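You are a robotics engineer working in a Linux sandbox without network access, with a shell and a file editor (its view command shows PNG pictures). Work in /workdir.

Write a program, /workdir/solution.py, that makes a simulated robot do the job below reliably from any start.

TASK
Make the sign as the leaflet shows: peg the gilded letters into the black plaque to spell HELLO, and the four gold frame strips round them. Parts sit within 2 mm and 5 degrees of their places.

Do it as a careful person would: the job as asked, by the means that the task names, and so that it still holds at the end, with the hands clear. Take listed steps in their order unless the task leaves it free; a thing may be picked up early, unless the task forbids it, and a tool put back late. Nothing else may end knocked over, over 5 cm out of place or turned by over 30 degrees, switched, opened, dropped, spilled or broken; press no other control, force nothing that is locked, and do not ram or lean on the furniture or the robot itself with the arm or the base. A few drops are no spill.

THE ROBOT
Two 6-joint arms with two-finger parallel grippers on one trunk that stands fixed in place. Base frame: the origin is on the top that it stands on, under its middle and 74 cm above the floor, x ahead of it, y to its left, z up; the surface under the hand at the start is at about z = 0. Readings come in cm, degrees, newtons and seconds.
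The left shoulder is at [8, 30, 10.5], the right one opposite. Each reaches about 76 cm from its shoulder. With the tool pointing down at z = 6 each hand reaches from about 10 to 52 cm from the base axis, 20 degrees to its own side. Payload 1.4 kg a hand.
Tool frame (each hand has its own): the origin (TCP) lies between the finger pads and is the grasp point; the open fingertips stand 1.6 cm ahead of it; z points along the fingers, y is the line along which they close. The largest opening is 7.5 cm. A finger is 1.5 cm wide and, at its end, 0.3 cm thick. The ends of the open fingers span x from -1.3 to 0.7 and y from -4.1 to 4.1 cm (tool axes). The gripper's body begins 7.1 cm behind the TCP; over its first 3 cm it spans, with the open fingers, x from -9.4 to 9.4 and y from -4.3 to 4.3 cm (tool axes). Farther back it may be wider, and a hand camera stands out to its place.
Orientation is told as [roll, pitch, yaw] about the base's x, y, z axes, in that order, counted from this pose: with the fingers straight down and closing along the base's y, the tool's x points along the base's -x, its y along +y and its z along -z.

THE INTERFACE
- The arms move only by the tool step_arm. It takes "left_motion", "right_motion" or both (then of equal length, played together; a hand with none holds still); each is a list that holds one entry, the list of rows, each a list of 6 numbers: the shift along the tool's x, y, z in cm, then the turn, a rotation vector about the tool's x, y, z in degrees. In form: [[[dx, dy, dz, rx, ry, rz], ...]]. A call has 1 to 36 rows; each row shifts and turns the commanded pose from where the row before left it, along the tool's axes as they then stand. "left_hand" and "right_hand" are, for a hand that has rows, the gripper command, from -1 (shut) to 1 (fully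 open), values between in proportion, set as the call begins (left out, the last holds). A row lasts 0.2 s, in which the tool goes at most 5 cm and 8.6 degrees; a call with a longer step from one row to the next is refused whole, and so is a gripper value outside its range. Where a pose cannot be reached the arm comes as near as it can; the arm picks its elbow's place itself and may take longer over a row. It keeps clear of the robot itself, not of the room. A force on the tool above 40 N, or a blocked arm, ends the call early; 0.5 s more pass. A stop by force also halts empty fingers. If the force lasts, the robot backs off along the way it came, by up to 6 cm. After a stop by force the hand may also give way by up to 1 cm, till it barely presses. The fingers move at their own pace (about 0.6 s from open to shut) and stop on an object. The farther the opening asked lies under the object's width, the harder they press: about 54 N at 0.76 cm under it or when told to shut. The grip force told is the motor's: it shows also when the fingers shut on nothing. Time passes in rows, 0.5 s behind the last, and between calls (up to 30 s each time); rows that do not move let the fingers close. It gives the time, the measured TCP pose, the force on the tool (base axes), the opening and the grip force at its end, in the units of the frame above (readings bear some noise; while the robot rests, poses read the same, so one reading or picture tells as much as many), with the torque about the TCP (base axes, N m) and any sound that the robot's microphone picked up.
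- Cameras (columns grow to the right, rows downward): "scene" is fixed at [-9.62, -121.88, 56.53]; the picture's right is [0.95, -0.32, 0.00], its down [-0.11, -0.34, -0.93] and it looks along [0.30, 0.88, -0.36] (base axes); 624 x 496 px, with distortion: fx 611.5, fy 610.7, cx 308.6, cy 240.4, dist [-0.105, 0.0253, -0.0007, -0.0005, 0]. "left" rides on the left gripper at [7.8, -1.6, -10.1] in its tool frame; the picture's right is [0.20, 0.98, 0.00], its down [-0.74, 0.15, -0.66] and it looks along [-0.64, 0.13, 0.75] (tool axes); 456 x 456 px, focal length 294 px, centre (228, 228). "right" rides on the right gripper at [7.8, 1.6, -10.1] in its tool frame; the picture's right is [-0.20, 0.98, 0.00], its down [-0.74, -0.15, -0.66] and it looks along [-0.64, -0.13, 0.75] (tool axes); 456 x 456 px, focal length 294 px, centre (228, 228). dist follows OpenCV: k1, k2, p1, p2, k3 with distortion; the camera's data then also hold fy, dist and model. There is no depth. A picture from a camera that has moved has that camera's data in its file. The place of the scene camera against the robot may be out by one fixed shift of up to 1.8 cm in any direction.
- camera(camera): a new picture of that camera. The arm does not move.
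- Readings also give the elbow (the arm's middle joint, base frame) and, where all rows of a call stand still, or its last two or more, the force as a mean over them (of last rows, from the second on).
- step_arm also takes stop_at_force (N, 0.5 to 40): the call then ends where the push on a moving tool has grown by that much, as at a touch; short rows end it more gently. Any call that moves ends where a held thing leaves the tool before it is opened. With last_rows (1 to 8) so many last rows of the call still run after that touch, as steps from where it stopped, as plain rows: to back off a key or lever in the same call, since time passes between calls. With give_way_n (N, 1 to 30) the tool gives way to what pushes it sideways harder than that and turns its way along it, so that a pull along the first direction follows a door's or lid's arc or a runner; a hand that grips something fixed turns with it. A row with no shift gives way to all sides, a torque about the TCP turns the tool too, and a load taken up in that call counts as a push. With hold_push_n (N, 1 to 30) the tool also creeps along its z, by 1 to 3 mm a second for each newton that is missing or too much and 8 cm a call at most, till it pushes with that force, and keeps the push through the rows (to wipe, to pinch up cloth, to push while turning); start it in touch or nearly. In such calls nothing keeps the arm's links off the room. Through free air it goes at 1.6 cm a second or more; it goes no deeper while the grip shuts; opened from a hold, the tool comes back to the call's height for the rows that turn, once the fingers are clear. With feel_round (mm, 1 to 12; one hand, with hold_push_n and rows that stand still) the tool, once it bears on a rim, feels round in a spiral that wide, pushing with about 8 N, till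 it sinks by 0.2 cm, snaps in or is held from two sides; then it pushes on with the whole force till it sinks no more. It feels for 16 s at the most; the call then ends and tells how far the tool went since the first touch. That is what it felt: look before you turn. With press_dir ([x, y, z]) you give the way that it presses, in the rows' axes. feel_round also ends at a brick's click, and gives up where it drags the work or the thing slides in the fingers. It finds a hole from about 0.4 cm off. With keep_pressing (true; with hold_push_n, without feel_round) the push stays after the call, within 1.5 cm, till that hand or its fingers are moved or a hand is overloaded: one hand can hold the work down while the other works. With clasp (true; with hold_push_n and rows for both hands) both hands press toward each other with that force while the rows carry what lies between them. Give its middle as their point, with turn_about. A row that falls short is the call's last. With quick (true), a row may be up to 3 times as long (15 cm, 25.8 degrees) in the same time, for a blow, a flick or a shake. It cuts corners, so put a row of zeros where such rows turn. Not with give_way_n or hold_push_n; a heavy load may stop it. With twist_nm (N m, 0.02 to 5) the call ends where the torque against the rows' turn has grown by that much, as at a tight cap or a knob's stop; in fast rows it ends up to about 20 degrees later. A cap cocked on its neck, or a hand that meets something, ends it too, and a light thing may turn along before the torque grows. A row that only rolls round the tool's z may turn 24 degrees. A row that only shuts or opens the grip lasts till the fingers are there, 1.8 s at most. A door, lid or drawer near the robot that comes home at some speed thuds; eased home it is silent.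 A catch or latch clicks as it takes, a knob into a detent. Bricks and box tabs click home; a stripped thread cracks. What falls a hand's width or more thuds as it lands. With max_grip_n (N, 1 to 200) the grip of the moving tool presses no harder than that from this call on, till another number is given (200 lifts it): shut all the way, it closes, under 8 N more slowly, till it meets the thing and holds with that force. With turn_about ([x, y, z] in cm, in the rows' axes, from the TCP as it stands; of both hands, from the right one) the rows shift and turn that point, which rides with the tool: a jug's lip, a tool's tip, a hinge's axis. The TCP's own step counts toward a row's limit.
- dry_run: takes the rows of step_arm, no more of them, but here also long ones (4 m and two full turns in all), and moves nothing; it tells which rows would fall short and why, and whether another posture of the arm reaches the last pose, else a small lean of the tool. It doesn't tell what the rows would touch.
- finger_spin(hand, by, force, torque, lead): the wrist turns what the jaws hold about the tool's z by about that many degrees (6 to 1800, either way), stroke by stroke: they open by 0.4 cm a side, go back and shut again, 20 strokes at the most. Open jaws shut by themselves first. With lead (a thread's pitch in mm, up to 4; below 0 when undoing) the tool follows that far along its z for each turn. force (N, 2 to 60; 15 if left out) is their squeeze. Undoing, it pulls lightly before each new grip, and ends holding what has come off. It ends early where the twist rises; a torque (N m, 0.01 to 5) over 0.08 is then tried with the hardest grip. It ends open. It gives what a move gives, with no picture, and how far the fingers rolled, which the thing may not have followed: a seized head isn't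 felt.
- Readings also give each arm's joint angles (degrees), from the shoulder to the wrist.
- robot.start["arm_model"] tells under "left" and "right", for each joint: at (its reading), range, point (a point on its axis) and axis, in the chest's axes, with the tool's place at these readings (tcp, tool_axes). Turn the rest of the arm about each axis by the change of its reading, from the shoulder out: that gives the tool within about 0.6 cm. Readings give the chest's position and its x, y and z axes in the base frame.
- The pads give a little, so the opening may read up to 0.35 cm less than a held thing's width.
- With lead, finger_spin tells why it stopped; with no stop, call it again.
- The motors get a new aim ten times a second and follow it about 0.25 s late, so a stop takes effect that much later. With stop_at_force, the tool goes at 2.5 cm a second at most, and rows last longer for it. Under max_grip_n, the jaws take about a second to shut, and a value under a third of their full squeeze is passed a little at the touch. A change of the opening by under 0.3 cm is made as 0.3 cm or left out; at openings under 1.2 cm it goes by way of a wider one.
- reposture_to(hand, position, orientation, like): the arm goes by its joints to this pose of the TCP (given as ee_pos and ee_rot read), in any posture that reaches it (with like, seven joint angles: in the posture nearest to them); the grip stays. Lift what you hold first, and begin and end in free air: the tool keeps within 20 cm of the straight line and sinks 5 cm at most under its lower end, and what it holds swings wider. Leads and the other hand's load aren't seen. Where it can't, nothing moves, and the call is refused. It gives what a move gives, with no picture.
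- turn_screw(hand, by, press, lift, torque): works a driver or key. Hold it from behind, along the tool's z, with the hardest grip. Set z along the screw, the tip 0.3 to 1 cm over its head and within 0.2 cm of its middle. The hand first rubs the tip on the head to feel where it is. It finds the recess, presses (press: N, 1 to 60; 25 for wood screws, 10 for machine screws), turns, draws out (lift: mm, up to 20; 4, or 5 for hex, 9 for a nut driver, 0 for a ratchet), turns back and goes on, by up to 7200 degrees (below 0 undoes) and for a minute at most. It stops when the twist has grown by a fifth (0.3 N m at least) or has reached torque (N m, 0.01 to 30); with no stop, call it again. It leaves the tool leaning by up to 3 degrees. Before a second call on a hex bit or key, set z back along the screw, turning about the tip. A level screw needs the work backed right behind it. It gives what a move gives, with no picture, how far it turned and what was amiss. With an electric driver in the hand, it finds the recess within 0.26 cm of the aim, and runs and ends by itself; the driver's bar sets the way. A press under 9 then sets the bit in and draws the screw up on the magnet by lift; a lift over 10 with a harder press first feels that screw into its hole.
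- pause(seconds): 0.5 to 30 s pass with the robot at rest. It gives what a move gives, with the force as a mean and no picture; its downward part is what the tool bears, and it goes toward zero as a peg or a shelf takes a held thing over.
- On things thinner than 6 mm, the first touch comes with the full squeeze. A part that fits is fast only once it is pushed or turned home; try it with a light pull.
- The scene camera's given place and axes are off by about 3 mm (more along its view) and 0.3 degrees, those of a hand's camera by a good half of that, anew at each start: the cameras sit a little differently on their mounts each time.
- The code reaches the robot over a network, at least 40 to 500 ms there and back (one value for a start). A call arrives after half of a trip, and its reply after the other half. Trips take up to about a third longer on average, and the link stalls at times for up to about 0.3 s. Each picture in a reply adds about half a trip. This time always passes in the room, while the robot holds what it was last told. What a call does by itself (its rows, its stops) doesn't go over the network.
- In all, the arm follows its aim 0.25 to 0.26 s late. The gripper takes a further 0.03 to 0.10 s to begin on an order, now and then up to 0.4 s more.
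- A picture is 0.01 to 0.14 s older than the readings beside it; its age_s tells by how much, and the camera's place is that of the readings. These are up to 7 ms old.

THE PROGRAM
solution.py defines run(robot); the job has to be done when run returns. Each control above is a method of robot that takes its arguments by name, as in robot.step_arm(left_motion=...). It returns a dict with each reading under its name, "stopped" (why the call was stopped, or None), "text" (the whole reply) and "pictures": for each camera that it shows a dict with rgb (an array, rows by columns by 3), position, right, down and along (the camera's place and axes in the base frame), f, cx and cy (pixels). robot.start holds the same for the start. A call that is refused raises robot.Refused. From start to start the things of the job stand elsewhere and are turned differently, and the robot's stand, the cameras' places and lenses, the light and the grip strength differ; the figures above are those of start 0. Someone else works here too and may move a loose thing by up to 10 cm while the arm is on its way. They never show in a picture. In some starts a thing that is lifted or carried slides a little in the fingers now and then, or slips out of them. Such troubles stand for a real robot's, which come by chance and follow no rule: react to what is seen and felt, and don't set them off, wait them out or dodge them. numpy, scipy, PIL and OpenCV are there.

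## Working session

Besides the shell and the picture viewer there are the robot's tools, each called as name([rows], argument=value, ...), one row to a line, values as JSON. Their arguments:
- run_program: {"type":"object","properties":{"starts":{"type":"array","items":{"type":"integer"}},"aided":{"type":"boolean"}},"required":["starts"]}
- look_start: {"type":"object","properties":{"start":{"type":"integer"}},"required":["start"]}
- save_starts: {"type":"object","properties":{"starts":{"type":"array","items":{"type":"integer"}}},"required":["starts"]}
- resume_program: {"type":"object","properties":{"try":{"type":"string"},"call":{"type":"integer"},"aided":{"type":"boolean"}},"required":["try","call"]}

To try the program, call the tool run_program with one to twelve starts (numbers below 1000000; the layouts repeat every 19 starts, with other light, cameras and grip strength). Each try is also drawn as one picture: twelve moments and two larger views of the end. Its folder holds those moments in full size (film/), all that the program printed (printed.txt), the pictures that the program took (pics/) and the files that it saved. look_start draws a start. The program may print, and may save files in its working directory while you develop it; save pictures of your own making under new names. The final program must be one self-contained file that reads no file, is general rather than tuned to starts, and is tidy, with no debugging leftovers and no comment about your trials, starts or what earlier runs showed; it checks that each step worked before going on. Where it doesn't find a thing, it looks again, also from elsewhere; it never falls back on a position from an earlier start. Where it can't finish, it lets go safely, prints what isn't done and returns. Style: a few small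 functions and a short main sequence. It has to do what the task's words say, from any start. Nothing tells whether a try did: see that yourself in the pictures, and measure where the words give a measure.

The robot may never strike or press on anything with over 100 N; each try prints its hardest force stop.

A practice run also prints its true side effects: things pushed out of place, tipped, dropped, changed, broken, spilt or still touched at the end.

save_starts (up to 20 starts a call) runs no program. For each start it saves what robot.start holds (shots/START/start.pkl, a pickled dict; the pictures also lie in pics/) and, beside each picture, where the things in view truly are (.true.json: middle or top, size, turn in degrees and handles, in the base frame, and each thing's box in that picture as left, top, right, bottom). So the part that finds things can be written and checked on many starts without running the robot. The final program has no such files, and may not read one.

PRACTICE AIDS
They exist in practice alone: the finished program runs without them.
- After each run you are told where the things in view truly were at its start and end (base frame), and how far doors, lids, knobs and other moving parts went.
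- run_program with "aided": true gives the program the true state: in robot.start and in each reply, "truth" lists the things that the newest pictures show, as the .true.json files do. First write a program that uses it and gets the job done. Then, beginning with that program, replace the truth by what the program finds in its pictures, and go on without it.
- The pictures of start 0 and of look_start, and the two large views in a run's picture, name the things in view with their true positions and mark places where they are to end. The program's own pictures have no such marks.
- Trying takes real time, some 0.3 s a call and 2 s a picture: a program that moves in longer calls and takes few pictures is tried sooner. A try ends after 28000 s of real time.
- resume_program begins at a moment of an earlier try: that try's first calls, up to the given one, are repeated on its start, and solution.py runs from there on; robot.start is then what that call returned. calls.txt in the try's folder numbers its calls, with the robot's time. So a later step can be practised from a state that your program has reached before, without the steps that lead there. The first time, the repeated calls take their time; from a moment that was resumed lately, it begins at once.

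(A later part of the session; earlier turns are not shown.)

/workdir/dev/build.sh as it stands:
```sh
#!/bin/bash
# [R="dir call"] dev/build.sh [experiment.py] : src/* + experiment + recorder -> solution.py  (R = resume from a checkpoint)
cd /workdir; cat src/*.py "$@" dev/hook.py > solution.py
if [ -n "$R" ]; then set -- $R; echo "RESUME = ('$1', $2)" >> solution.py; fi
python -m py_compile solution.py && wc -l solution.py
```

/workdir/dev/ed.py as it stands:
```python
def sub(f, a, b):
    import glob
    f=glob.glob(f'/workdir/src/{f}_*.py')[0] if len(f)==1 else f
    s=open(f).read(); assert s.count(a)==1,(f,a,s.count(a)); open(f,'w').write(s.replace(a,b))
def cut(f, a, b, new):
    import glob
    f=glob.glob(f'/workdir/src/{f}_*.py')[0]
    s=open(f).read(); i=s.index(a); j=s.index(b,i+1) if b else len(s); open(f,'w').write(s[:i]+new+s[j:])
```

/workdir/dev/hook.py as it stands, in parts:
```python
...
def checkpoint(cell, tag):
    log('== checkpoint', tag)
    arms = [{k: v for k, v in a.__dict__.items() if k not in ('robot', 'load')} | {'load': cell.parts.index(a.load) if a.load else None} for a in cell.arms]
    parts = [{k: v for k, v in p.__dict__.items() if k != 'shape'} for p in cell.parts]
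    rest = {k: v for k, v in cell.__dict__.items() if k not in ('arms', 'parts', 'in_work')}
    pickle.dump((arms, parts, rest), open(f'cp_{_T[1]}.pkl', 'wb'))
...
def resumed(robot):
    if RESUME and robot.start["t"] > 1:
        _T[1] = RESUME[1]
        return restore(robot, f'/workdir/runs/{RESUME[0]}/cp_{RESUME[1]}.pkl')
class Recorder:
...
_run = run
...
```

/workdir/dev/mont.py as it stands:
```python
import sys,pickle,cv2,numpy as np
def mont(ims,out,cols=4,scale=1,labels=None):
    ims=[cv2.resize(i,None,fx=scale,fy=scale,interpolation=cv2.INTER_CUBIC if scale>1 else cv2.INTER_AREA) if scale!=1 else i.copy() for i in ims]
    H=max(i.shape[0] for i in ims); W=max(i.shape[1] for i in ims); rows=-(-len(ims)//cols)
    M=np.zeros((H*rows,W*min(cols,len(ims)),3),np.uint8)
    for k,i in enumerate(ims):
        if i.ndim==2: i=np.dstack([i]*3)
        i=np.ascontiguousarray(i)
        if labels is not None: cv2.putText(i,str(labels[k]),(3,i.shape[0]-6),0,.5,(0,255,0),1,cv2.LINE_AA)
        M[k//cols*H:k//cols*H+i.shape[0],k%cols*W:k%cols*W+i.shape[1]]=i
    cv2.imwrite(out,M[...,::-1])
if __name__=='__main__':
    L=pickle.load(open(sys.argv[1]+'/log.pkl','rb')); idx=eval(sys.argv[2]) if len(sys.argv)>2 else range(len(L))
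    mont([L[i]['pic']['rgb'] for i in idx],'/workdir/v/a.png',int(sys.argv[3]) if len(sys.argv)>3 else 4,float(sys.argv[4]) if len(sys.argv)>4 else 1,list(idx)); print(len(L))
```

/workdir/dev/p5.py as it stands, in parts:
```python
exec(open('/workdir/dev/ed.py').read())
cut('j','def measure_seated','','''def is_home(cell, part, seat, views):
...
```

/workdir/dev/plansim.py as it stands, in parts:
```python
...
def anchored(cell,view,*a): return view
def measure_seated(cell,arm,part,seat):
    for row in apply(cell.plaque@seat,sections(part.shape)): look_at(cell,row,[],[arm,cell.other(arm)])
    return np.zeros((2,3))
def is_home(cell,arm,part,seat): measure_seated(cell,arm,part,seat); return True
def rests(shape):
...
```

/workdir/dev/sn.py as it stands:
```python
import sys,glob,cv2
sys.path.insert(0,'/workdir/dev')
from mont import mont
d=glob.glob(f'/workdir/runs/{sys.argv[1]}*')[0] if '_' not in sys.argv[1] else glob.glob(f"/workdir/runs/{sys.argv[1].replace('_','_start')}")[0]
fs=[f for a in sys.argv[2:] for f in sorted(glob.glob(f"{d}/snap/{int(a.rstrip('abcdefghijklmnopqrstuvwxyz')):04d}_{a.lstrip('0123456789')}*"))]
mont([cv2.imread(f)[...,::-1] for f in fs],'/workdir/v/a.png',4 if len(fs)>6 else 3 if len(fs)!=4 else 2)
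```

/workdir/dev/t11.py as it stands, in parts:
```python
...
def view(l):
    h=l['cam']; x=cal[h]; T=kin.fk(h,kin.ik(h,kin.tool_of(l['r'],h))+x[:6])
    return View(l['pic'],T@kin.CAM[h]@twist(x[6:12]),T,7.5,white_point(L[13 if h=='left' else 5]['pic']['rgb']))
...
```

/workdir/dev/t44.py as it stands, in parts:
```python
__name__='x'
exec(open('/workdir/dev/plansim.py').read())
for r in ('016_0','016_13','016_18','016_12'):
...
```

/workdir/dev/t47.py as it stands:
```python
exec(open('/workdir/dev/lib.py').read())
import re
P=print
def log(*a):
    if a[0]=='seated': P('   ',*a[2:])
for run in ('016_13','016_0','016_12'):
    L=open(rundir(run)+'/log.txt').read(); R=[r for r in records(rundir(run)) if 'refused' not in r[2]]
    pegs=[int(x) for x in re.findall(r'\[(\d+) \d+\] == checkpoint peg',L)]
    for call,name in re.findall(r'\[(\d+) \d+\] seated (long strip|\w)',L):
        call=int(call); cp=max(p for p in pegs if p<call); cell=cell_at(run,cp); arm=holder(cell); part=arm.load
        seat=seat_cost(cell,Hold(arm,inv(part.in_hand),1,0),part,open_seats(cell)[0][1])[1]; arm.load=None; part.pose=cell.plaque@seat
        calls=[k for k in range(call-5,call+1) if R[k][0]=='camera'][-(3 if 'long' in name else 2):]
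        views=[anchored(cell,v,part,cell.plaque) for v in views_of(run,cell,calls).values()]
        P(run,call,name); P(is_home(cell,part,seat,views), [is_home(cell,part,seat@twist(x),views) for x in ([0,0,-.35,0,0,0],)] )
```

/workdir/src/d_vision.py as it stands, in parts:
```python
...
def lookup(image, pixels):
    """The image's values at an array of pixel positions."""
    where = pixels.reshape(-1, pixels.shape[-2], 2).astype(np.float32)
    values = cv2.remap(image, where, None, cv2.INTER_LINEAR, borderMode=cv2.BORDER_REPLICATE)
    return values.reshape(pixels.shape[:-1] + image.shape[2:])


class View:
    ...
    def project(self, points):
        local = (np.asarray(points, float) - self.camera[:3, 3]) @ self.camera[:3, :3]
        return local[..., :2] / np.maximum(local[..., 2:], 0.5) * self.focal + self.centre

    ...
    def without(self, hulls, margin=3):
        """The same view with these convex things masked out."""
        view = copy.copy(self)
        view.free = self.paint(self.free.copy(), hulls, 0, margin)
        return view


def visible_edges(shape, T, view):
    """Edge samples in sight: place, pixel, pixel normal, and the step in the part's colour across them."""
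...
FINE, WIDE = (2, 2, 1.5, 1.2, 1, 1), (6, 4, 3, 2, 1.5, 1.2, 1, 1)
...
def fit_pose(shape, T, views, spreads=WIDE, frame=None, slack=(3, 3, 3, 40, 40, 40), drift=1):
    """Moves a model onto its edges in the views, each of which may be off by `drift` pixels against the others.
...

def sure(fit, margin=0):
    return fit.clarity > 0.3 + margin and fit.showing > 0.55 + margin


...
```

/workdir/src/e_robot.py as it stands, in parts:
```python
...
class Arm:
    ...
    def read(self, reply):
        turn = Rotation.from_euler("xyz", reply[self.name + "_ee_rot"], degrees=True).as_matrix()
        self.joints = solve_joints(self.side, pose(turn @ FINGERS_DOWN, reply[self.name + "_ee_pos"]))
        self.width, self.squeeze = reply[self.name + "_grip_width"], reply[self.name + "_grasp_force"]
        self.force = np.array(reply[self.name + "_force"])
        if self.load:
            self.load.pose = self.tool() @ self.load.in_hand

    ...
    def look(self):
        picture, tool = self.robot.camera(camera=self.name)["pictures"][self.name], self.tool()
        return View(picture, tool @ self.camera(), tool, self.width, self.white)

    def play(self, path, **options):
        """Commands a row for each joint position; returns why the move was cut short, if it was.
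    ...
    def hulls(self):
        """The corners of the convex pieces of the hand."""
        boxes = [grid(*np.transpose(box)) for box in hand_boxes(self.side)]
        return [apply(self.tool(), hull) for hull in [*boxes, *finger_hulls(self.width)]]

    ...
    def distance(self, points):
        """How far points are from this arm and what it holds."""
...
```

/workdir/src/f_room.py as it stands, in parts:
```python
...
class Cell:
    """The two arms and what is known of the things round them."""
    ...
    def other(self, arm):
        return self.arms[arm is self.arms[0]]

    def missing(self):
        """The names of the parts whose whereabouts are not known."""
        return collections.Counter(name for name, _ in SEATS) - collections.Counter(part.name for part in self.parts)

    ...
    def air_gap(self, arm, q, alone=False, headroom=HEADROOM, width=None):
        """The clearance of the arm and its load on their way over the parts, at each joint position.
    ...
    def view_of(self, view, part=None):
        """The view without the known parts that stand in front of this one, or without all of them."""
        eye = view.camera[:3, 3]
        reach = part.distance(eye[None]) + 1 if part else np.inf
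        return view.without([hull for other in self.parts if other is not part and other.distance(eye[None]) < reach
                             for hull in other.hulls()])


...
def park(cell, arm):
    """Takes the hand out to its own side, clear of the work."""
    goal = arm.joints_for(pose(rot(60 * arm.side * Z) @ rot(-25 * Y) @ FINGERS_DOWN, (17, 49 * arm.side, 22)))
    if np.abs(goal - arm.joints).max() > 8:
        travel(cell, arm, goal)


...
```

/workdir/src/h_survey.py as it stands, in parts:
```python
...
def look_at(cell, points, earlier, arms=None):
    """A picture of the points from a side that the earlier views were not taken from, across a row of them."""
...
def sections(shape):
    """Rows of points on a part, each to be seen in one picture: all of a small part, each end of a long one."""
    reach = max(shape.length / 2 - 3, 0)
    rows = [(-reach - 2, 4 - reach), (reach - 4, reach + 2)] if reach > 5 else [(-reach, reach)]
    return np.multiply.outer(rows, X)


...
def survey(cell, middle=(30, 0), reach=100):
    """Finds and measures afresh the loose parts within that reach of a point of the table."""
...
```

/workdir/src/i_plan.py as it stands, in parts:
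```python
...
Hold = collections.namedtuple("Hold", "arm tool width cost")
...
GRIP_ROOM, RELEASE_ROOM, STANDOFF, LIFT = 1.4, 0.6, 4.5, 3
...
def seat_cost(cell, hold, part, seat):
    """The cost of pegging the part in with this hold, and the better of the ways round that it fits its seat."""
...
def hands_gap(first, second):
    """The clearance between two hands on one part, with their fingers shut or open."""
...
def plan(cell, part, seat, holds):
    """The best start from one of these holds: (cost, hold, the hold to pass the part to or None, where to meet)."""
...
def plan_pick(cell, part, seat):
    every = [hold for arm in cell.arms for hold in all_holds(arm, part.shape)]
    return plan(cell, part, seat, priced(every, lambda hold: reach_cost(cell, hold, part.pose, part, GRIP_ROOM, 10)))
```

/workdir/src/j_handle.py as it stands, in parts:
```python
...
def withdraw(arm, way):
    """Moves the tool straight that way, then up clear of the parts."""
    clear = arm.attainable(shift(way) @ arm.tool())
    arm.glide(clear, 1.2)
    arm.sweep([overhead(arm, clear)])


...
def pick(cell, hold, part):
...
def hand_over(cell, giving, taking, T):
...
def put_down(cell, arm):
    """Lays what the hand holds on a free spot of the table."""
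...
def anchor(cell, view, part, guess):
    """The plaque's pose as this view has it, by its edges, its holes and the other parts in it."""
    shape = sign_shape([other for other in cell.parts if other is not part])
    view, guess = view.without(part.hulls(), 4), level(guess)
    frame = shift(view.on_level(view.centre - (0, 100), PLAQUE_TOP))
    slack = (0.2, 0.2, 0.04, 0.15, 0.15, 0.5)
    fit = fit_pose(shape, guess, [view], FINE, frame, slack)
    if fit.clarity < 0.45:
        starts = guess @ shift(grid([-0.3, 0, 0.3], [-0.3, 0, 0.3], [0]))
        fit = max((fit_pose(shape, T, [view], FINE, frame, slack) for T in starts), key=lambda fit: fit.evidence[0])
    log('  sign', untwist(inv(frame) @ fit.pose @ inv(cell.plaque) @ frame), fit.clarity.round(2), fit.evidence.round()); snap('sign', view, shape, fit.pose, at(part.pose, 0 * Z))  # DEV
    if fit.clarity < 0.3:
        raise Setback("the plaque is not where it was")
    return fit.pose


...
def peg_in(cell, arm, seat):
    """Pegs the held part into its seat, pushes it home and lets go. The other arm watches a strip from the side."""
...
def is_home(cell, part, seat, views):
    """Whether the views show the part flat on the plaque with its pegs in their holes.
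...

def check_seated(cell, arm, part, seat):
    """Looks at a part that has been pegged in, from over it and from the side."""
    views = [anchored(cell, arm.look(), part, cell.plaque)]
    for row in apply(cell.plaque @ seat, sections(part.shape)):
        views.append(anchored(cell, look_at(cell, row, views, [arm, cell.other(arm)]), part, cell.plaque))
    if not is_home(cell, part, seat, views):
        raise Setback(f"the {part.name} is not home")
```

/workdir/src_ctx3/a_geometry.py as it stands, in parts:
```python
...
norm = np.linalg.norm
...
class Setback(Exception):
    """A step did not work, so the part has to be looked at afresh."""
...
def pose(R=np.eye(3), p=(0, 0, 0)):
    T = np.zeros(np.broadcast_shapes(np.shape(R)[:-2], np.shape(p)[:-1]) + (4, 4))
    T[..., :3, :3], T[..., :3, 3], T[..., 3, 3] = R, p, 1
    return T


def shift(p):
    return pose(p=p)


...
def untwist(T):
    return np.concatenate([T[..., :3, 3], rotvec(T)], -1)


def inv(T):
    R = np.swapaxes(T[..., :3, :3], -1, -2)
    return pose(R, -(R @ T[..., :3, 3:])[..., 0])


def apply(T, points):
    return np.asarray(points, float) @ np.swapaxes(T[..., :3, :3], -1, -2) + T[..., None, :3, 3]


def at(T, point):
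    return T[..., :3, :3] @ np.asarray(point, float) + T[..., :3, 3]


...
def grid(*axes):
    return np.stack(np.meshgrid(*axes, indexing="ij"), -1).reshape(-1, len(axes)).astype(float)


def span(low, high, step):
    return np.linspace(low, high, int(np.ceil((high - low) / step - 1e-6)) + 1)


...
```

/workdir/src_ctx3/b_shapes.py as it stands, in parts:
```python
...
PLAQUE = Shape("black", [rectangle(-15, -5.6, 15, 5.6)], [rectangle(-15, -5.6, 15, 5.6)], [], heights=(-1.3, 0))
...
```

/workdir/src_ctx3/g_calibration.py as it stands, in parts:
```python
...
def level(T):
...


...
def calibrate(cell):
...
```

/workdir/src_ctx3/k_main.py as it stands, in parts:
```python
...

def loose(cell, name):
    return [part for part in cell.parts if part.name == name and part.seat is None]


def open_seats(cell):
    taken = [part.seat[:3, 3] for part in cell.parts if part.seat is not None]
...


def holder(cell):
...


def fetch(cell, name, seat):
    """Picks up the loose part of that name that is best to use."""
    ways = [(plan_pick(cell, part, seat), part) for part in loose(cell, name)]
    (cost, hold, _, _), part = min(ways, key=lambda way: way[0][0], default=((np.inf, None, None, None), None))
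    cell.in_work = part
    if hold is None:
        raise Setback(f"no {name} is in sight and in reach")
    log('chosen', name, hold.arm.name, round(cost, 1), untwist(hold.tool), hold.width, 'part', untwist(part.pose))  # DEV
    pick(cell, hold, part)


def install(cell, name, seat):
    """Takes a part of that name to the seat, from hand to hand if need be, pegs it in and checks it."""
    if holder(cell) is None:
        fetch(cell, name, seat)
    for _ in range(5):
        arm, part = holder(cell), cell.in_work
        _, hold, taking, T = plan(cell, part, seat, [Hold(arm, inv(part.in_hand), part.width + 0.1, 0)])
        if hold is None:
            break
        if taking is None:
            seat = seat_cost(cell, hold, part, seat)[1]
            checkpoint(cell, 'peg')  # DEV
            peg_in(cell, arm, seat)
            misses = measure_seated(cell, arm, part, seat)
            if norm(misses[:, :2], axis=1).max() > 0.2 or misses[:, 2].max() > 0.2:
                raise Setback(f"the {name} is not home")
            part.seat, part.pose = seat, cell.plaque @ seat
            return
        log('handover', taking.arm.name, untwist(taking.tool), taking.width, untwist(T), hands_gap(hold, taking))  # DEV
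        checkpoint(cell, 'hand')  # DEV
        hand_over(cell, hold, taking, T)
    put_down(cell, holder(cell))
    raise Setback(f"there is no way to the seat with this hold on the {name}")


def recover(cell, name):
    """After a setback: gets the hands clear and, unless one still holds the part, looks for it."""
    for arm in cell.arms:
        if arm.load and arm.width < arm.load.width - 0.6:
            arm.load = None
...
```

```bash
cd /workdir && awk -F'[][ ]' '$2>=523 && $2<=534' runs/016_start13/log.txt | cut -c1-150; python dev/sn.py 016_13 530 532 534
```

```text
[523 1144]   sign [ 0.   -0.06 -0.01  0.01 -0.01  0.01] 0.53 [44. 34.]
[523 1144]   in hand [-0.02  0.    0.05  0.05  0.2   0.01] 0.75 0.84
[523 1144]   at [-0.12  0.03  0.02 -0.12  0.11 -0.08] [-1.7  0.5  4.3]
[525 1151]   stopped: stopped in row 5 (left hand): the force on the tool changed by as much as was asked; the commanded pose now lies on the row's li
[525 1151]   pushed [-0.22  0.06  0.01 -0.22  0.16 -0.2 ] [-2.2  2.5  3.1]
[530 1157]   sign [ 0.07 -0.04 -0.1  -0.16 -0.05  0.04] 0.7 [219.  -3.]
[532 1160]   sign [ 0.01  0.2   0.01 -0.11 -0.17  0.7 ] 0.48 [144.  33.]
[534 1164]   sign [-0.02 -0.11  0.02 -0.19  0.   -0.33] 0.78 [72. 30.]
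[534 1164] seated long strip [-0.04  0.17  0.22 -0.04  0.03  0.04] 0.63 0.88
[534 1164] SETBACK the long strip is not home
[534 1164] cpu 67
```

View /workdir/v/a.png

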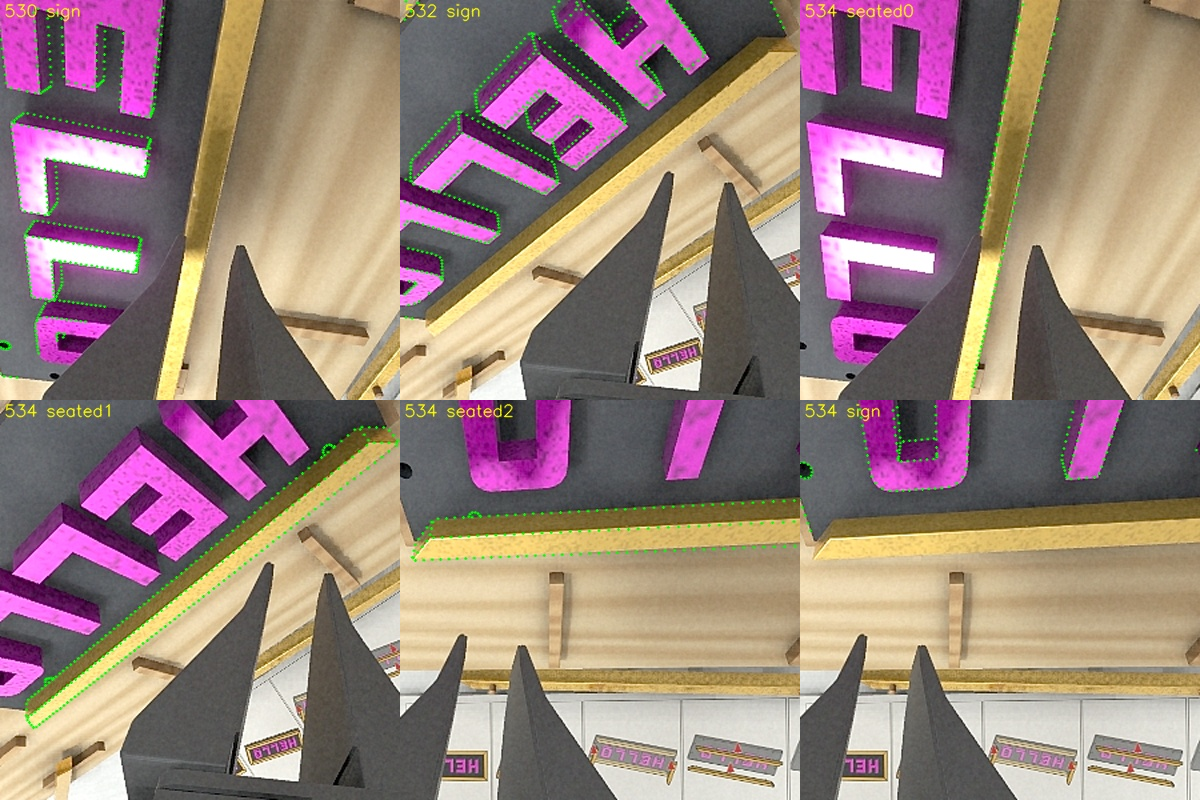

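```bash
cd /workdir && cat > dev/p6.py <<'EOF'
exec(open('/workdir/dev/ed.py').read())
sub('d','def sure(fit','''def best_shift(shape, T, view, shifts):
    """The pose, shifted so that the model's edges lie on the strongest edges of the picture."""
    place, _, normal, _ = visible_edges(shape, T, view)
    if len(place) == 0:
        return T
    pixels = view.project(place + shifts[:, None])
    steps = norm(lookup(view.image, pixels + normal) - lookup(view.image, pixels - normal), axis=2)
    return shift(shifts[np.tanh(steps / 30).sum(1).argmax()]) @ T


def sure(fit''')
cut('j','    slack = (0.2, 0.2, 0.04, 0.15, 0.15, 0.5)',"    log('  sign'",'''    guess = best_shift(shape, guess, view, grid(span(-0.7, 0.7, 0.07), span(-0.7, 0.7, 0.07), [0]))
    fit = fit_pose(shape, guess, [view], FINE, frame, (0.2, 0.2, 0.06, 0.2, 0.2, 0.5))
''')
cut('k','def fetch','','''def fetch(cell, name, seat):
    """Picks up the loose part of that name that is best to use, leaving its twin a way to the other seat."""
    parts, ways = loose(cell, name), []
    later = [other for kind, other in open_seats(cell)[1:] if kind == name]
    for part in parts:
        cost, hold, _, _ = plan_pick(cell, part, seat)
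        cost += sum(min(plan_pick(cell, twin, other)[0], 100) for twin in parts if twin is not part for other in later)
        in_the_way = PLAQUE.distance(apply(inv(cell.plaque), apply(part.pose, part.shape.skin)) * (1, 1, 0)).min() <= 0
        ways += [(cost - 200 * in_the_way, hold, part)] if hold else []
    if not ways:
        cell.in_work = None
        raise Setback(f"no {name} is in sight and in reach")
    cost, hold, cell.in_work = min(ways, key=lambda way: way[0])
    log('chosen', name, hold.arm.name, round(cost, 1), untwist(hold.tool), hold.width, 'part', untwist(cell.in_work.pose))  # DEV
    pick(cell, hold, cell.in_work)


def install(cell, name, seat):
    """Takes a part of that name to the seat, from hand to hand if need be, pegs it in and checks it."""
    if holder(cell) is None:
        fetch(cell, name, seat)
    for _ in range(5):
        arm, part = holder(cell), cell.in_work
        _, hold, taking, T = plan(cell, part, seat, [Hold(arm, inv(part.in_hand), part.width + 0.1, 0)])
        if hold is None:
            break
        if taking is None:
            seat = seat_cost(cell, hold, part, seat)[1]
            checkpoint(cell, 'peg')  # DEV
            peg_in(cell, arm, seat)
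            check_seated(cell, arm, part, seat)
            part.seat = seat
            return
        log('handover', taking.arm.name, untwist(taking.tool), taking.width, untwist(T), hands_gap(hold, taking))  # DEV
        checkpoint(cell, 'hand')  # DEV
        hand_over(cell, hold, taking, T)
    put_down(cell, holder(cell))
    raise Setback(f"there is no way to the seat with this hold on the {name}")


def check_sign(cell):
    """Looks over the finished sign; a part that has come out again loses its seat."""
    views = []
    for x in (-10, 10, 0):
        views.append(look_at(cell, apply(cell.plaque, grid([x - 5, x + 5], [-4, 4], [0])), views))
        views[-1].camera = cell.plaque @ inv(anchor(cell, views[-1], None, cell.plaque)) @ views[-1].camera
    for part in cell.parts:
        if part.seat is not None and not is_home(cell, part, part.seat, [cell.view_of(view, part) for view in views]):
            seat, part.seat, cell.in_work = part.seat, None, part
            check_seated(cell, cell.arms[0], part, seat)
            part.seat = seat


def recover(cell):
    """After a setback: gets the hands clear and, unless one still holds the part, looks for it."""
    for arm in cell.arms:
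        arm.play([arm.command])
        if arm.load and arm.width < arm.load.width - 0.6:
            arm.load = None
        if cell.air_gap(arm, arm.joints[None], alone=True)[0] < 1:
            withdraw(arm, LIFT * Z)
    if holder(cell) is None and cell.board is not None:
        if cell.in_work:
            survey(cell, cell.in_work.pose[:2, 3], 14)
        if not cell.in_work or cell.in_work.name in cell.missing():
            survey(cell)


def make_sign(cell):
    """Does whatever is left to do."""
    if cell.board is None:
        calibrate(cell)
        checkpoint(cell, 'calibrated')  # DEV
    if not cell.parts:
        survey(cell)
    while open_seats(cell):
        checkpoint(cell, open_seats(cell)[0][0])  # DEV
        install(cell, *open_seats(cell)[0])
    checkpoint(cell, 'done')  # DEV
    check_sign(cell)


def stand_clear(cell):
    for arm in cell.arms:
        with contextlib.suppress(Setback):
            if arm.load:
                put_down(cell, arm)
        with contextlib.suppress(Setback):
            park(cell, arm)


def run(robot):
    cell, setbacks = Cell(robot), collections.Counter()
    cell = resumed(robot) or cell  # DEV
    while max(setbacks.values(), default=0) < PATIENCE:
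        try:
            if setbacks:
                recover(cell)
            make_sign(cell)
            break
        except Setback as setback:
            log('SETBACK', setback)  # DEV
            print("Setback:", setback)
            setbacks[len(open_seats(cell))] += 1
    stand_clear(cell)
    left = [name for name, _ in open_seats(cell)]
    print("Not pegged in: " + ", ".join(left) if left else "The sign is made.")
''')
sub('k','def loose(cell','PATIENCE = 3\n\n\ndef loose(cell')
sub('k','\n\n\nPATIENCE','\n\nPATIENCE')
sub('j','view, guess = view.without(part.hulls(), 4), level(guess)','view, guess = view.without(part.hulls() if part else [], 4), level(guess)')
sub('j',"fit.pose, at(part.pose, 0 * Z))","fit.pose, frame[:3, 3] if part is None else at(part.pose, 0 * Z))")
EOF
python dev/p6.py; python dev/t47.py 2>&1 | cut -c1-100 | awk 'NR%8==1||NR%8==2||NR%8==0' | paste - - - 
```

```text
016_13 199 H	    [-0.   -0.02 -0.01  0.   -0.02 -0.02] 0.74 1.0	True [False]
016_13 227 E	    [ 0.03 -0.   -0.03  0.03 -0.   -0.01] 0.73 1.0	True [False]
016_13 258 L	    [-0.01 -0.02 -0.03 -0.01 -0.02 -0.  ] 0.65 0.99	True [False]
016_13 304 L	    [ 0.03 -0.   -0.02  0.02 -0.    0.  ] 0.67 1.0	True [False]
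016_13 333 O	    [-0.02 -0.02 -0.04 -0.02 -0.02 -0.05] 0.68 0.99	True [False]
016_13 371 long strip	    [ 0.01  0.08 -0.01  0.01  0.03  0.1 ] 0.7 0.9	True [False]
016_13 440 long strip	    [ 0.01  0.06 -0.01  0.01  0.03  0.12] 0.67 0.89	True [False]
016_13 534 long strip	    [-0.    0.05  0.04 -0.    0.03  0.09] 0.64 0.89	True [False]
016_0 186 H	    [-0.02 -0.02 -0.01 -0.02 -0.02 -0.01] 0.73 1.0	True [False]
016_0 213 E	    [-0.   -0.    0.   -0.01 -0.   -0.  ] 0.5 1.0	True [False]
016_0 256 L	    [ 0.03 -0.02 -0.03  0.03 -0.02  0.  ] 0.62 1.0	True [False]
016_0 307 L	    [ 0.02  0.01 -0.02  0.02  0.01  0.  ] 0.64 1.0	True [False]
016_0 338 O	    [-0.02 -0.    0.01 -0.02 -0.   -0.02] 0.58 1.0	True [False]
016_0 383 long strip	    [ 0.    0.03  0.05  0.    0.04 -0.02] 0.7 0.91	True [False]
016_0 418 long strip	    [ 0.01 -0.02 -0.01  0.01 -0.   -0.01] 0.85 0.89	True [False]
016_12 222 H	    [ 0.01 -0.01 -0.04  0.01 -0.01 -0.01] 0.7 1.0	True [False]
016_12 282 E	    [-0.   -0.01 -0.03 -0.   -0.01 -0.02] 0.57 0.99	True [False]
016_12 323 L	    [ 0.02 -0.    0.02  0.01 -0.   -0.02] 0.63 1.0	True [False]
016_12 368 L	    [ 0.01  0.02 -0.    0.01  0.02  0.01] 0.59 1.0	True [False]
016_12 395 O	    [ 0.01  0.01 -0.04  0.01  0.01 -0.02] 0.68 1.0	True [False]
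016_12 442 long strip	    [ 0.    0.04  0.02  0.    0.   -0.02] 0.7 0.87	True [False]
016_12 480 long strip	    [-0.   -0.02  0.02 -0.   -0.03 -0.05] 0.85 0.86	True [False]
```

```bash
cd /workdir && cat > dev/p7.py <<'EOF'
exec(open('/workdir/dev/ed.py').read())
cut('j','def check_seated','','''def check_seated(cell, part, seat, views, arms):
    """Adds views from the side to those of a part that has been pegged in, and gives it its seat if it is home."""
    part.seat = None
    for row in apply(cell.plaque @ seat, sections(part.shape)):
        views = views + [anchored(cell, look_at(cell, row, views, arms), part, cell.plaque)]
    if not is_home(cell, part, seat, views):
        raise Setback(f"the {part.name} is not home")
    part.seat = seat
''')
sub('k','''            check_seated(cell, arm, part, seat)
            part.seat = seat
            return
''','''            return check_seated(cell, part, seat, [anchored(cell, arm.look(), part, cell.plaque)], [arm, cell.other(arm)])
''')
sub('k','''            seat, part.seat, cell.in_work = part.seat, None, part
            check_seated(cell, cell.arms[0], part, seat)
            part.seat = seat
''','''            cell.in_work = part
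            check_seated(cell, part, part.seat, [cell.view_of(views[-1], part)], None)
''')
sub('dev/plansim.py','def is_home(cell,arm,part,seat): measure_seated(cell,arm,part,seat); return True','def is_home(*a): return True')
EOF
python dev/p7.py; R="016_start0 430" dev/build.sh; ls runs/016_start0/calls.txt; sed -n 428,433p runs/016_start0/calls.txt
```

```text
1811 solution.py
runs/016_start0/calls.txt
428 787.0 s step_arm
429 788.6 s step_arm
430 788.8 s camera
431 792.9 s step_arm
432 794.4 s step_arm
433 796.2 s step_arm
```

resume_program(try="016_start0", call=430)

```text
start 0: the program ran to its end; ended at 789 s after 0 calls; force stops 0; side effects: sign short1 is still touched; picture: runs/017_start0/film.png
truly, at the start (base frame, cm): gilded letter middle [26.0, -36.7, 2.2], turned 0.0 degrees; gilded letter middle [17.7, 28.0, 1.1], turned -165.0 degrees; gilded letter middle [47.0, 34.0, 0.8], turned 21.0 degrees; gilded letter middle [38.5, 15.5, 2.4], turned -23.0 degrees; long frame strip middle [40.7, -5.0, 2.4], turned -90.0 degrees; long frame strip middle [45.3, -7.5, 2.4], turned -83.0 degrees; short frame strip middle [40.6, -44.7, 1.1], turned 166.0 degrees; short frame strip middle [37.0, -29.4, 2.3], turned -147.0 degrees; black sign plaque middle [30.1, -5.0, 1.8], turned -90.0 degrees; sign leaflet middle [62.3, -9.8, 13.3], turned -87.0 degrees; sign project board middle [35.7, -5.0, 1.1], turned -90.0 degrees; thread spool middle [65.7, 62.0, 2.2], turned 90.0 degrees
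truly, at the end (base frame, cm): gilded letter middle [30.1, 4.6, 2.7], turned 90.0 degrees; gilded letter middle [30.1, -0.2, 2.7], turned -91.0 degrees; gilded letter middle [30.1, -9.8, 2.7], turned -90.0 degrees; gilded letter middle [30.0, -5.0, 2.7], turned -91.0 degrees; gilded letter middle [30.0, -14.6, 2.7], turned -90.0 degrees; long frame strip middle [25.1, -5.0, 2.7], turned -90.0 degrees; long frame strip middle [35.1, -5.1, 2.7], turned 90.0 degrees; short frame strip middle [40.6, -44.7, 1.1], turned 166.0 degrees; short frame strip middle [37.1, -29.4, 8.6], turned -147.0 degrees; black sign plaque middle [30.1, -5.0, 1.8], turned -90.0 degrees; sign project board middle [35.7, -5.0, 1.1], turned -90.0 degrees; sign leaflet middle [62.3, -9.8, 13.3], turned -87.0 degrees
Traceback (most recent call last):
  File "solution.py", line 1807, in run
    try: _run(Recorder(robot))
         ~~~~^^^^^^^^^^^^^^^^^
  File "solution.py", line 1733, in run
    cell, setbacks = Cell(robot), collections.Counter()
                     ~~~~^^^^^^^
  File "solution.py", line 810, in __init__
    self.arms = [Arm(robot, "left", 1), Arm(robot, "right", -1)]
                 ~~~^^^^^^^^^^^^^^^^^^
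  File "solution.py", line 657, in __init__
    picture = robot.start["pictures"][name]
              ~~~~~~~~~~~~~~~~~~~~~~~^^^^^^
KeyError: 'left'
```

```bash
cd /workdir && python - <<'EOF'
exec(open('/workdir/dev/ed.py').read())
sub('k','''    cell, setbacks = Cell(robot), collections.Counter()
    cell = resumed(robot) or cell  # DEV
''','''    cell, setbacks = Cell(robot), collections.Counter()
''')
sub('dev/hook.py','''    try: _run(Recorder(robot))
''','''    robot = Recorder(robot); cell = resumed(robot)
    if cell: Cell.__init__ = lambda self, robot: self.__dict__.update(cell.__dict__)
    try: _run(robot)
''')
EOF
R="016_start0 430" dev/build.sh
```

```text
1812 solution.py
```

resume_program(try="016_start0", call=430)

```text
start 0: the program ran to its end; ended at 933 s after 89 calls; force stops 0; side effects: none; picture: runs/018_start0/film.png
truly, at the start (base frame, cm): gilded letter middle [26.0, -36.7, 2.2], turned 0.0 degrees; gilded letter middle [17.7, 28.0, 1.1], turned -165.0 degrees; gilded letter middle [47.0, 34.0, 0.8], turned 21.0 degrees; gilded letter middle [38.5, 15.5, 2.4], turned -23.0 degrees; long frame strip middle [40.7, -5.0, 2.4], turned -90.0 degrees; long frame strip middle [45.3, -7.5, 2.4], turned -83.0 degrees; short frame strip middle [40.6, -44.7, 1.1], turned 166.0 degrees; short frame strip middle [37.0, -29.4, 2.3], turned -147.0 degrees; black sign plaque middle [30.1, -5.0, 1.8], turned -90.0 degrees; sign leaflet middle [62.3, -9.8, 13.3], turned -87.0 degrees; sign project board middle [35.7, -5.0, 1.1], turned -90.0 degrees; thread spool middle [65.7, 62.0, 2.2], turned 90.0 degrees
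truly, at the end (base frame, cm): gilded letter middle [30.2, 4.6, 2.7], turned 90.0 degrees; gilded letter middle [30.1, -0.2, 2.7], turned -91.0 degrees; gilded letter middle [30.1, -9.8, 2.7], turned -90.0 degrees; gilded letter middle [30.1, -5.0, 2.7], turned -91.0 degrees; gilded letter middle [30.1, -14.6, 2.7], turned -90.0 degrees; long frame strip middle [25.1, -5.0, 2.7], turned -90.0 degrees; long frame strip middle [35.1, -5.1, 2.7], turned 90.0 degrees; short frame strip middle [30.1, -19.5, 2.7], turned 0.0 degrees; short frame strip middle [30.2, 9.4, 2.7], turned -179.0 degrees
The sign is made.
```

```bash
cd /workdir; grep -v " sign " runs/018_start0/log.txt | cut -c1-170 | head -120
```

```text
[430 0] == checkpoint short strip
[430 0] == checkpoint peg
[436 798]   in hand [-0.03  0.01 -0.14  0.13 -0.5  -0.17] 0.68 0.78
[439 801]   in hand [-0.41  0.   -0.67 -0.07  1.44  0.83] 0.53 0.75
[439 801] line up [0.01 0.08 1.15 0.01 0.04 1.06] [3.7 6.3 5.2]
[442 804]   in hand [ 0.46 -0.04  0.88  0.1   5.88 -0.66] 0.67 0.79
[442 804] line up [-0.32  0.29 -0.12 -0.34  0.33 -0.57] [ 3.   4.1 11.6]
[445 807]   in hand [ 0.05 -0.02 -0.77  0.02 -3.46  0.76] 0.42 0.71
[445 807] line up [-0.43  0.26  0.68 -0.43  0.21  0.93] [1.2 4.5 8.2]
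[448 810]   in hand [ 0.18 -0.01  0.85 -0.15  3.27 -0.67] 0.59 0.81
[448 810] line up [ 0.04 -0.05 -0.55  0.03  0.01 -0.78] [-0.5  4.5  8.5]
[449 813]   stopped: stopped in row 4 (right hand): the force on the tool changed by as much as was asked; the commanded pose now lies on the row's line, as far along as 
[451 813]   in hand [-0.19  0.    0.01 -0.09 -0.44 -0.05] 0.59 0.81
[451 813]   at [ 0.19 -0.07  0.5   0.18  0.02  0.34] [-3.  -4.5 -0.2]
[452 819]   stopped: stopped in row 1 (right hand): it sank and bears again, or is held from two sides; the commanded pose is now the measured one
[452 819]   felt: ['the right tool went since the first touch: [-0.07, -0.02, -0.76]']
[454 819]   in hand [ 0.    0.01 -0.   -0.11 -0.64 -0.25] 0.67 0.78
[454 819]   at [ 0.23 -0.09 -0.35  0.22 -0.02 -0.35] [-3.5 -4.7 -0.2]
[456 825]   pushed [ 0.16 -0.07 -0.46  0.16  0.01 -0.46] [-1.2  2.7 14.3]
[463 834] seated short strip [ 0.02  0.01 -0.02  0.02  0.02  0.06] 0.56 0.88
[463 834] seated short strip [ 0.02  0.01 -0.01  0.02  0.01  0.06] 0.56 0.88
[463 834] seated short strip [0.08 0.   0.85 0.08 0.1  0.79] 0.38 0.65
[463 834] == checkpoint short strip
[463 834] chosen short strip right 21.4 [  -3.7     0.     -0.38    0.     -0.   -180.  ] 1.2 part [  41.7   -43.73    1.34 -177.73   19.97    0.38]
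[468 844] sight [-0.1  -0.12 -0.01 -0.23  0.02 -0.31] 0.65 0.66
[470 846] sight [ 0.04  0.17 -0.01 -0.15  0.09  0.43] 0.65 0.64
[472 849] gripped 1.2 1.1 53.8 [ 0.06  0.04  0.15  0.14 -0.09 -0.41] [-1.9  0.7  2.4]
[475 852]   in hand [-0.19 -0.04 -0.    0.    0.03  0.19] 0.64 0.78
[475 852] handover left [   0.67    0.      1.87   -0.   -150.     -0.  ] 1.2 [ 21.93   1.51  18.6  -77.85 -84.22 -57.19] 1.8685910927905052
[475 852] == checkpoint hand
[477 858]   in hand [-0.   -0.01  0.   -0.   -0.    0.03] 0.6 0.62
[481 866] sight [-0.07  0.03 -0.11 -0.05  0.2  -0.01] 0.64 0.73
[483 867] sight [ 0.14 -0.15  0.05 -0.01  0.03 -0.1 ] 0.6 0.75
[485 871] gripped 1.2 1.12 53.6 [ 0.03 -0.02  0.06  0.02  0.05 -0.41] [ 0.7 -0.1  1.9]
[490 880]   in hand [-0.07  0.02 -0.    0.   -0.01  0.16] 0.58 0.79
[490 880] == checkpoint peg
[496 891]   in hand [0.02 0.01 0.04 0.14 0.17 0.03] 0.68 0.84
[499 895]   in hand [-0.   -0.   -0.03  0.13 -0.4   0.09] 0.71 0.86
[499 895] line up [ 0.03  0.02 -0.2   0.03  0.02 -0.19] [ 1.2 -4.2 -1. ]
[502 897]   in hand [ 0.01 -0.   -0.02  0.12 -0.14  0.2 ] 0.71 0.86
[502 897]   at [ 0.07 -0.04  0.02  0.07 -0.06  0.05] [ 0.9 -9.4  1.6]
[504 904]   pushed [-0.08 -0.1  -0.2  -0.08 -0.11 -0.2 ] [-1.4 -4.7  8.9]
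[511 912] seated short strip [ 0.01  0.02 -0.03  0.01  0.02 -0.01] 0.51 0.81
[511 912] seated short strip [0.   0.01 0.09 0.   0.01 0.08] 0.41 0.8
[511 912] seated short strip [0.05 0.18 0.98 0.05 0.18 0.96] 0.41 0.56
[511 912] == checkpoint done
[518 927] seated L [ 0.   -0.01 -0.02 -0.   -0.01  0.  ] 0.6 1.0
[518 927] seated L [-0.   -0.01 -0.01 -0.   -0.01  0.01] 0.61 1.0
[518 927] seated L [ 0.09 -0.07  0.03  0.01 -0.12  0.11] 0.59 1.0
[518 927] seated L [0.   0.   0.01 0.   0.   0.02] 0.63 1.0
[518 927] seated L [ 0.   -0.    0.01  0.   -0.    0.03] 0.63 1.0
[518 927] seated L [ 0.01 -0.04  0.02  0.   -0.04  0.07] 0.63 1.0
[518 927] seated O [ 0.01 -0.   -0.02  0.01 -0.   -0.  ] 0.69 1.0
[518 927] seated O [ 0.01 -0.01 -0.01  0.01 -0.01  0.  ] 0.69 1.0
[518 927] seated O [ 0.07 -0.06  0.    0.03 -0.09  0.09] 0.68 1.0
[518 927] seated E [ 0.01 -0.   -0.02  0.   -0.    0.  ] 0.69 1.0
[518 927] seated E [ 0.   -0.   -0.02  0.   -0.01  0.01] 0.69 1.0
[518 927] seated E [-0.05 -0.31  0.43 -0.08 -0.33  0.42] 0.4 0.99
[518 927] seated long strip [-0.   -0.01 -0.03 -0.   -0.01 -0.06] 0.83 0.88
[518 927] seated long strip [ 0.   -0.01 -0.02  0.   -0.   -0.05] 0.83 0.88
[518 927] seated long strip [-0.02 -0.06 -0.01 -0.02  0.09  0.22] 0.76 0.88
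[518 927] seated long strip [ 0.    0.01  0.02  0.   -0.    0.01] 0.59 0.87
[518 927] seated long strip [ 0.    0.    0.03  0.   -0.    0.02] 0.59 0.87
[518 927] seated long strip [ 0.09 -0.18  0.24  0.09 -0.12  0.14] 0.59 0.87
[518 927] seated short strip [ 0.02 -0.    0.    0.02 -0.    0.08] 0.55 0.82
[518 927] seated short strip [ 0.01 -0.01  0.02  0.01 -0.01  0.1 ] 0.54 0.8
[518 927] seated short strip [ 0.15 -0.08  0.18  0.15 -0.02  0.14] 0.47 0.8
[518 927] seated H [-0.01 -0.01  0.01 -0.02 -0.01 -0.  ] 0.69 1.0
[518 927] seated H [-0.01 -0.01  0.02 -0.01 -0.01  0.01] 0.69 1.0
[518 927] seated H [-0.07  0.2   0.53 -0.04  0.23  0.26] 0.37 0.98
[518 927] seated short strip [ 0.    0.01 -0.03  0.    0.01 -0.02] 0.72 0.75
[518 927] seated short strip [-0.01  0.    0.09 -0.01  0.01  0.04] 0.67 0.75
[518 927] seated short strip [0.26 0.09 1.06 0.26 0.1  1.  ] 0.5 0.64
[519 933] cpu 10
```

View /workdir/runs/018_start0/film.png

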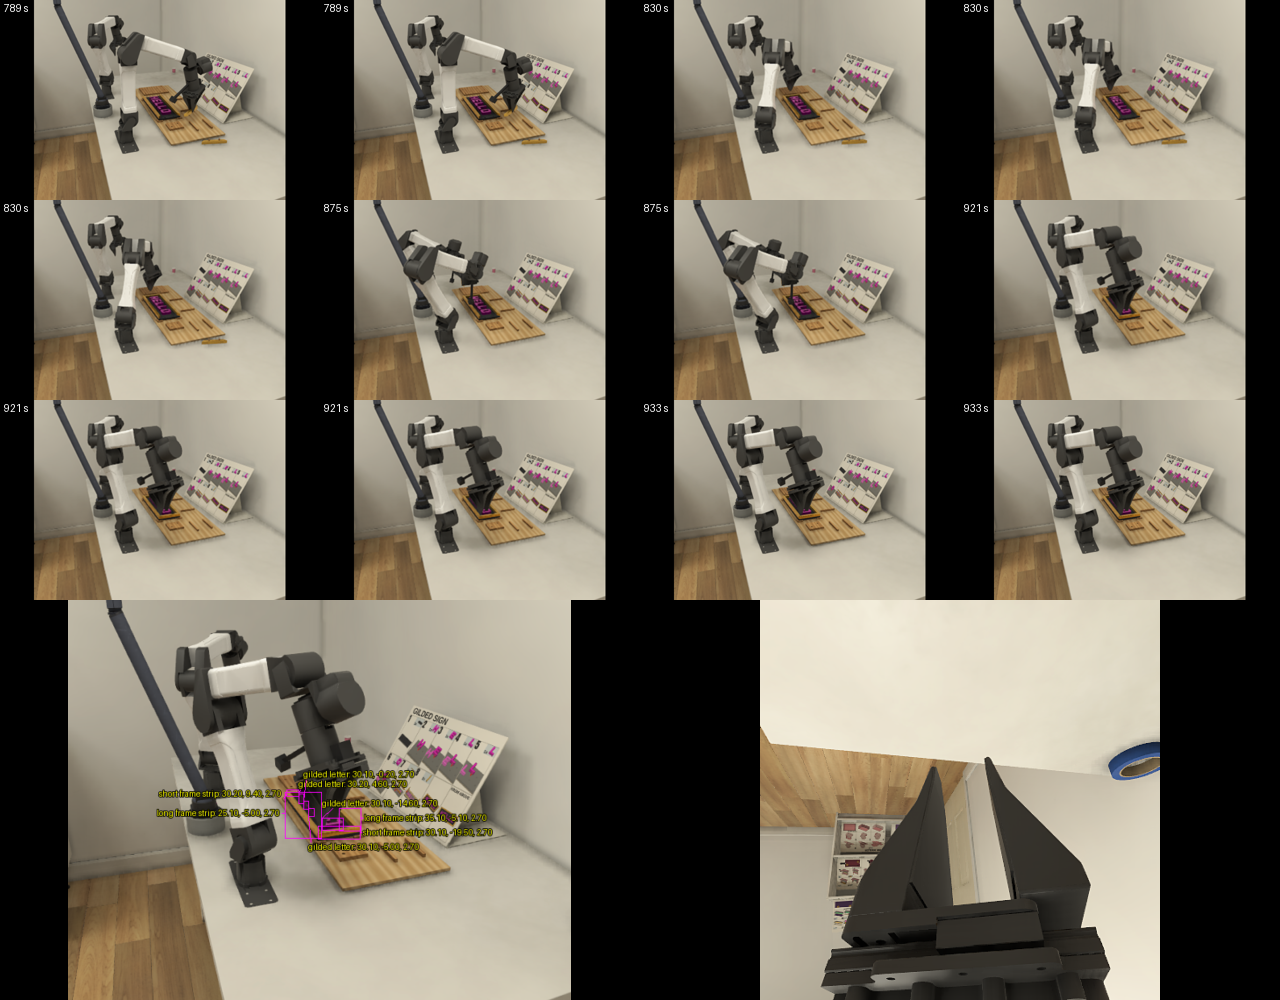

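```bash
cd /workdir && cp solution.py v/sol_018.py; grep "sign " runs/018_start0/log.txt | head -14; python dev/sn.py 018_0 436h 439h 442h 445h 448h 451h
```

```text
[435 798]   sign [ 0.07 -0.08 -0.01  0.04 -0.3  -0.38] 0.68 [267. -48.]
[436 798]   sign [-0.02 -0.1   0.02 -0.   -0.   -0.01] 0.45 [22.  3.]
[438 801]   sign [ 0.21 -0.16 -0.07 -0.13 -0.19 -0.42] 0.72 [268. -45.]
[439 801]   sign [-0.05  0.44 -0.01 -0.03 -0.01  0.07] 0.37 [13. -6.]
[441 804]   sign [ 0.11 -0.15 -0.17 -0.18 -0.2  -0.18] 0.7 [230. -44.]
[442 804]   sign [-0.01 -0.33  0.03 -0.02  0.03  0.07] 0.48 [14. -8.]
[444 807]   sign [ 0.26 -0.19 -0.11 -0.11 -0.29 -0.4 ] 0.7 [231. -45.]
[445 807]   sign [-0.01  0.45 -0.02 -0.01 -0.02 -0.01] 0.42 [ 20. -10.]
[447 810]   sign [ 0.25 -0.19 -0.11 -0.14 -0.2  -0.51] 0.69 [221. -44.]
[448 810]   sign [ 0.03 -0.37  0.04  0.05 -0.02 -0.38] 0.56 [20. -8.]
[450 813]   sign [ 0.23 -0.14 -0.07 -0.09 -0.14 -0.6 ] 0.68 [213. -43.]
[451 813]   sign [ 0.02 -0.33  0.02 -0.01  0.01 -0.02] 0.64 [19. -6.]
[453 819]   sign [ 0.21 -0.11 -0.04 -0.01 -0.17 -0.42] 0.7 [208. -42.]
[454 819]   sign [ 0.02 -0.29  0.03 -0.02  0.04  0.12] 0.57 [13. -3.]
```

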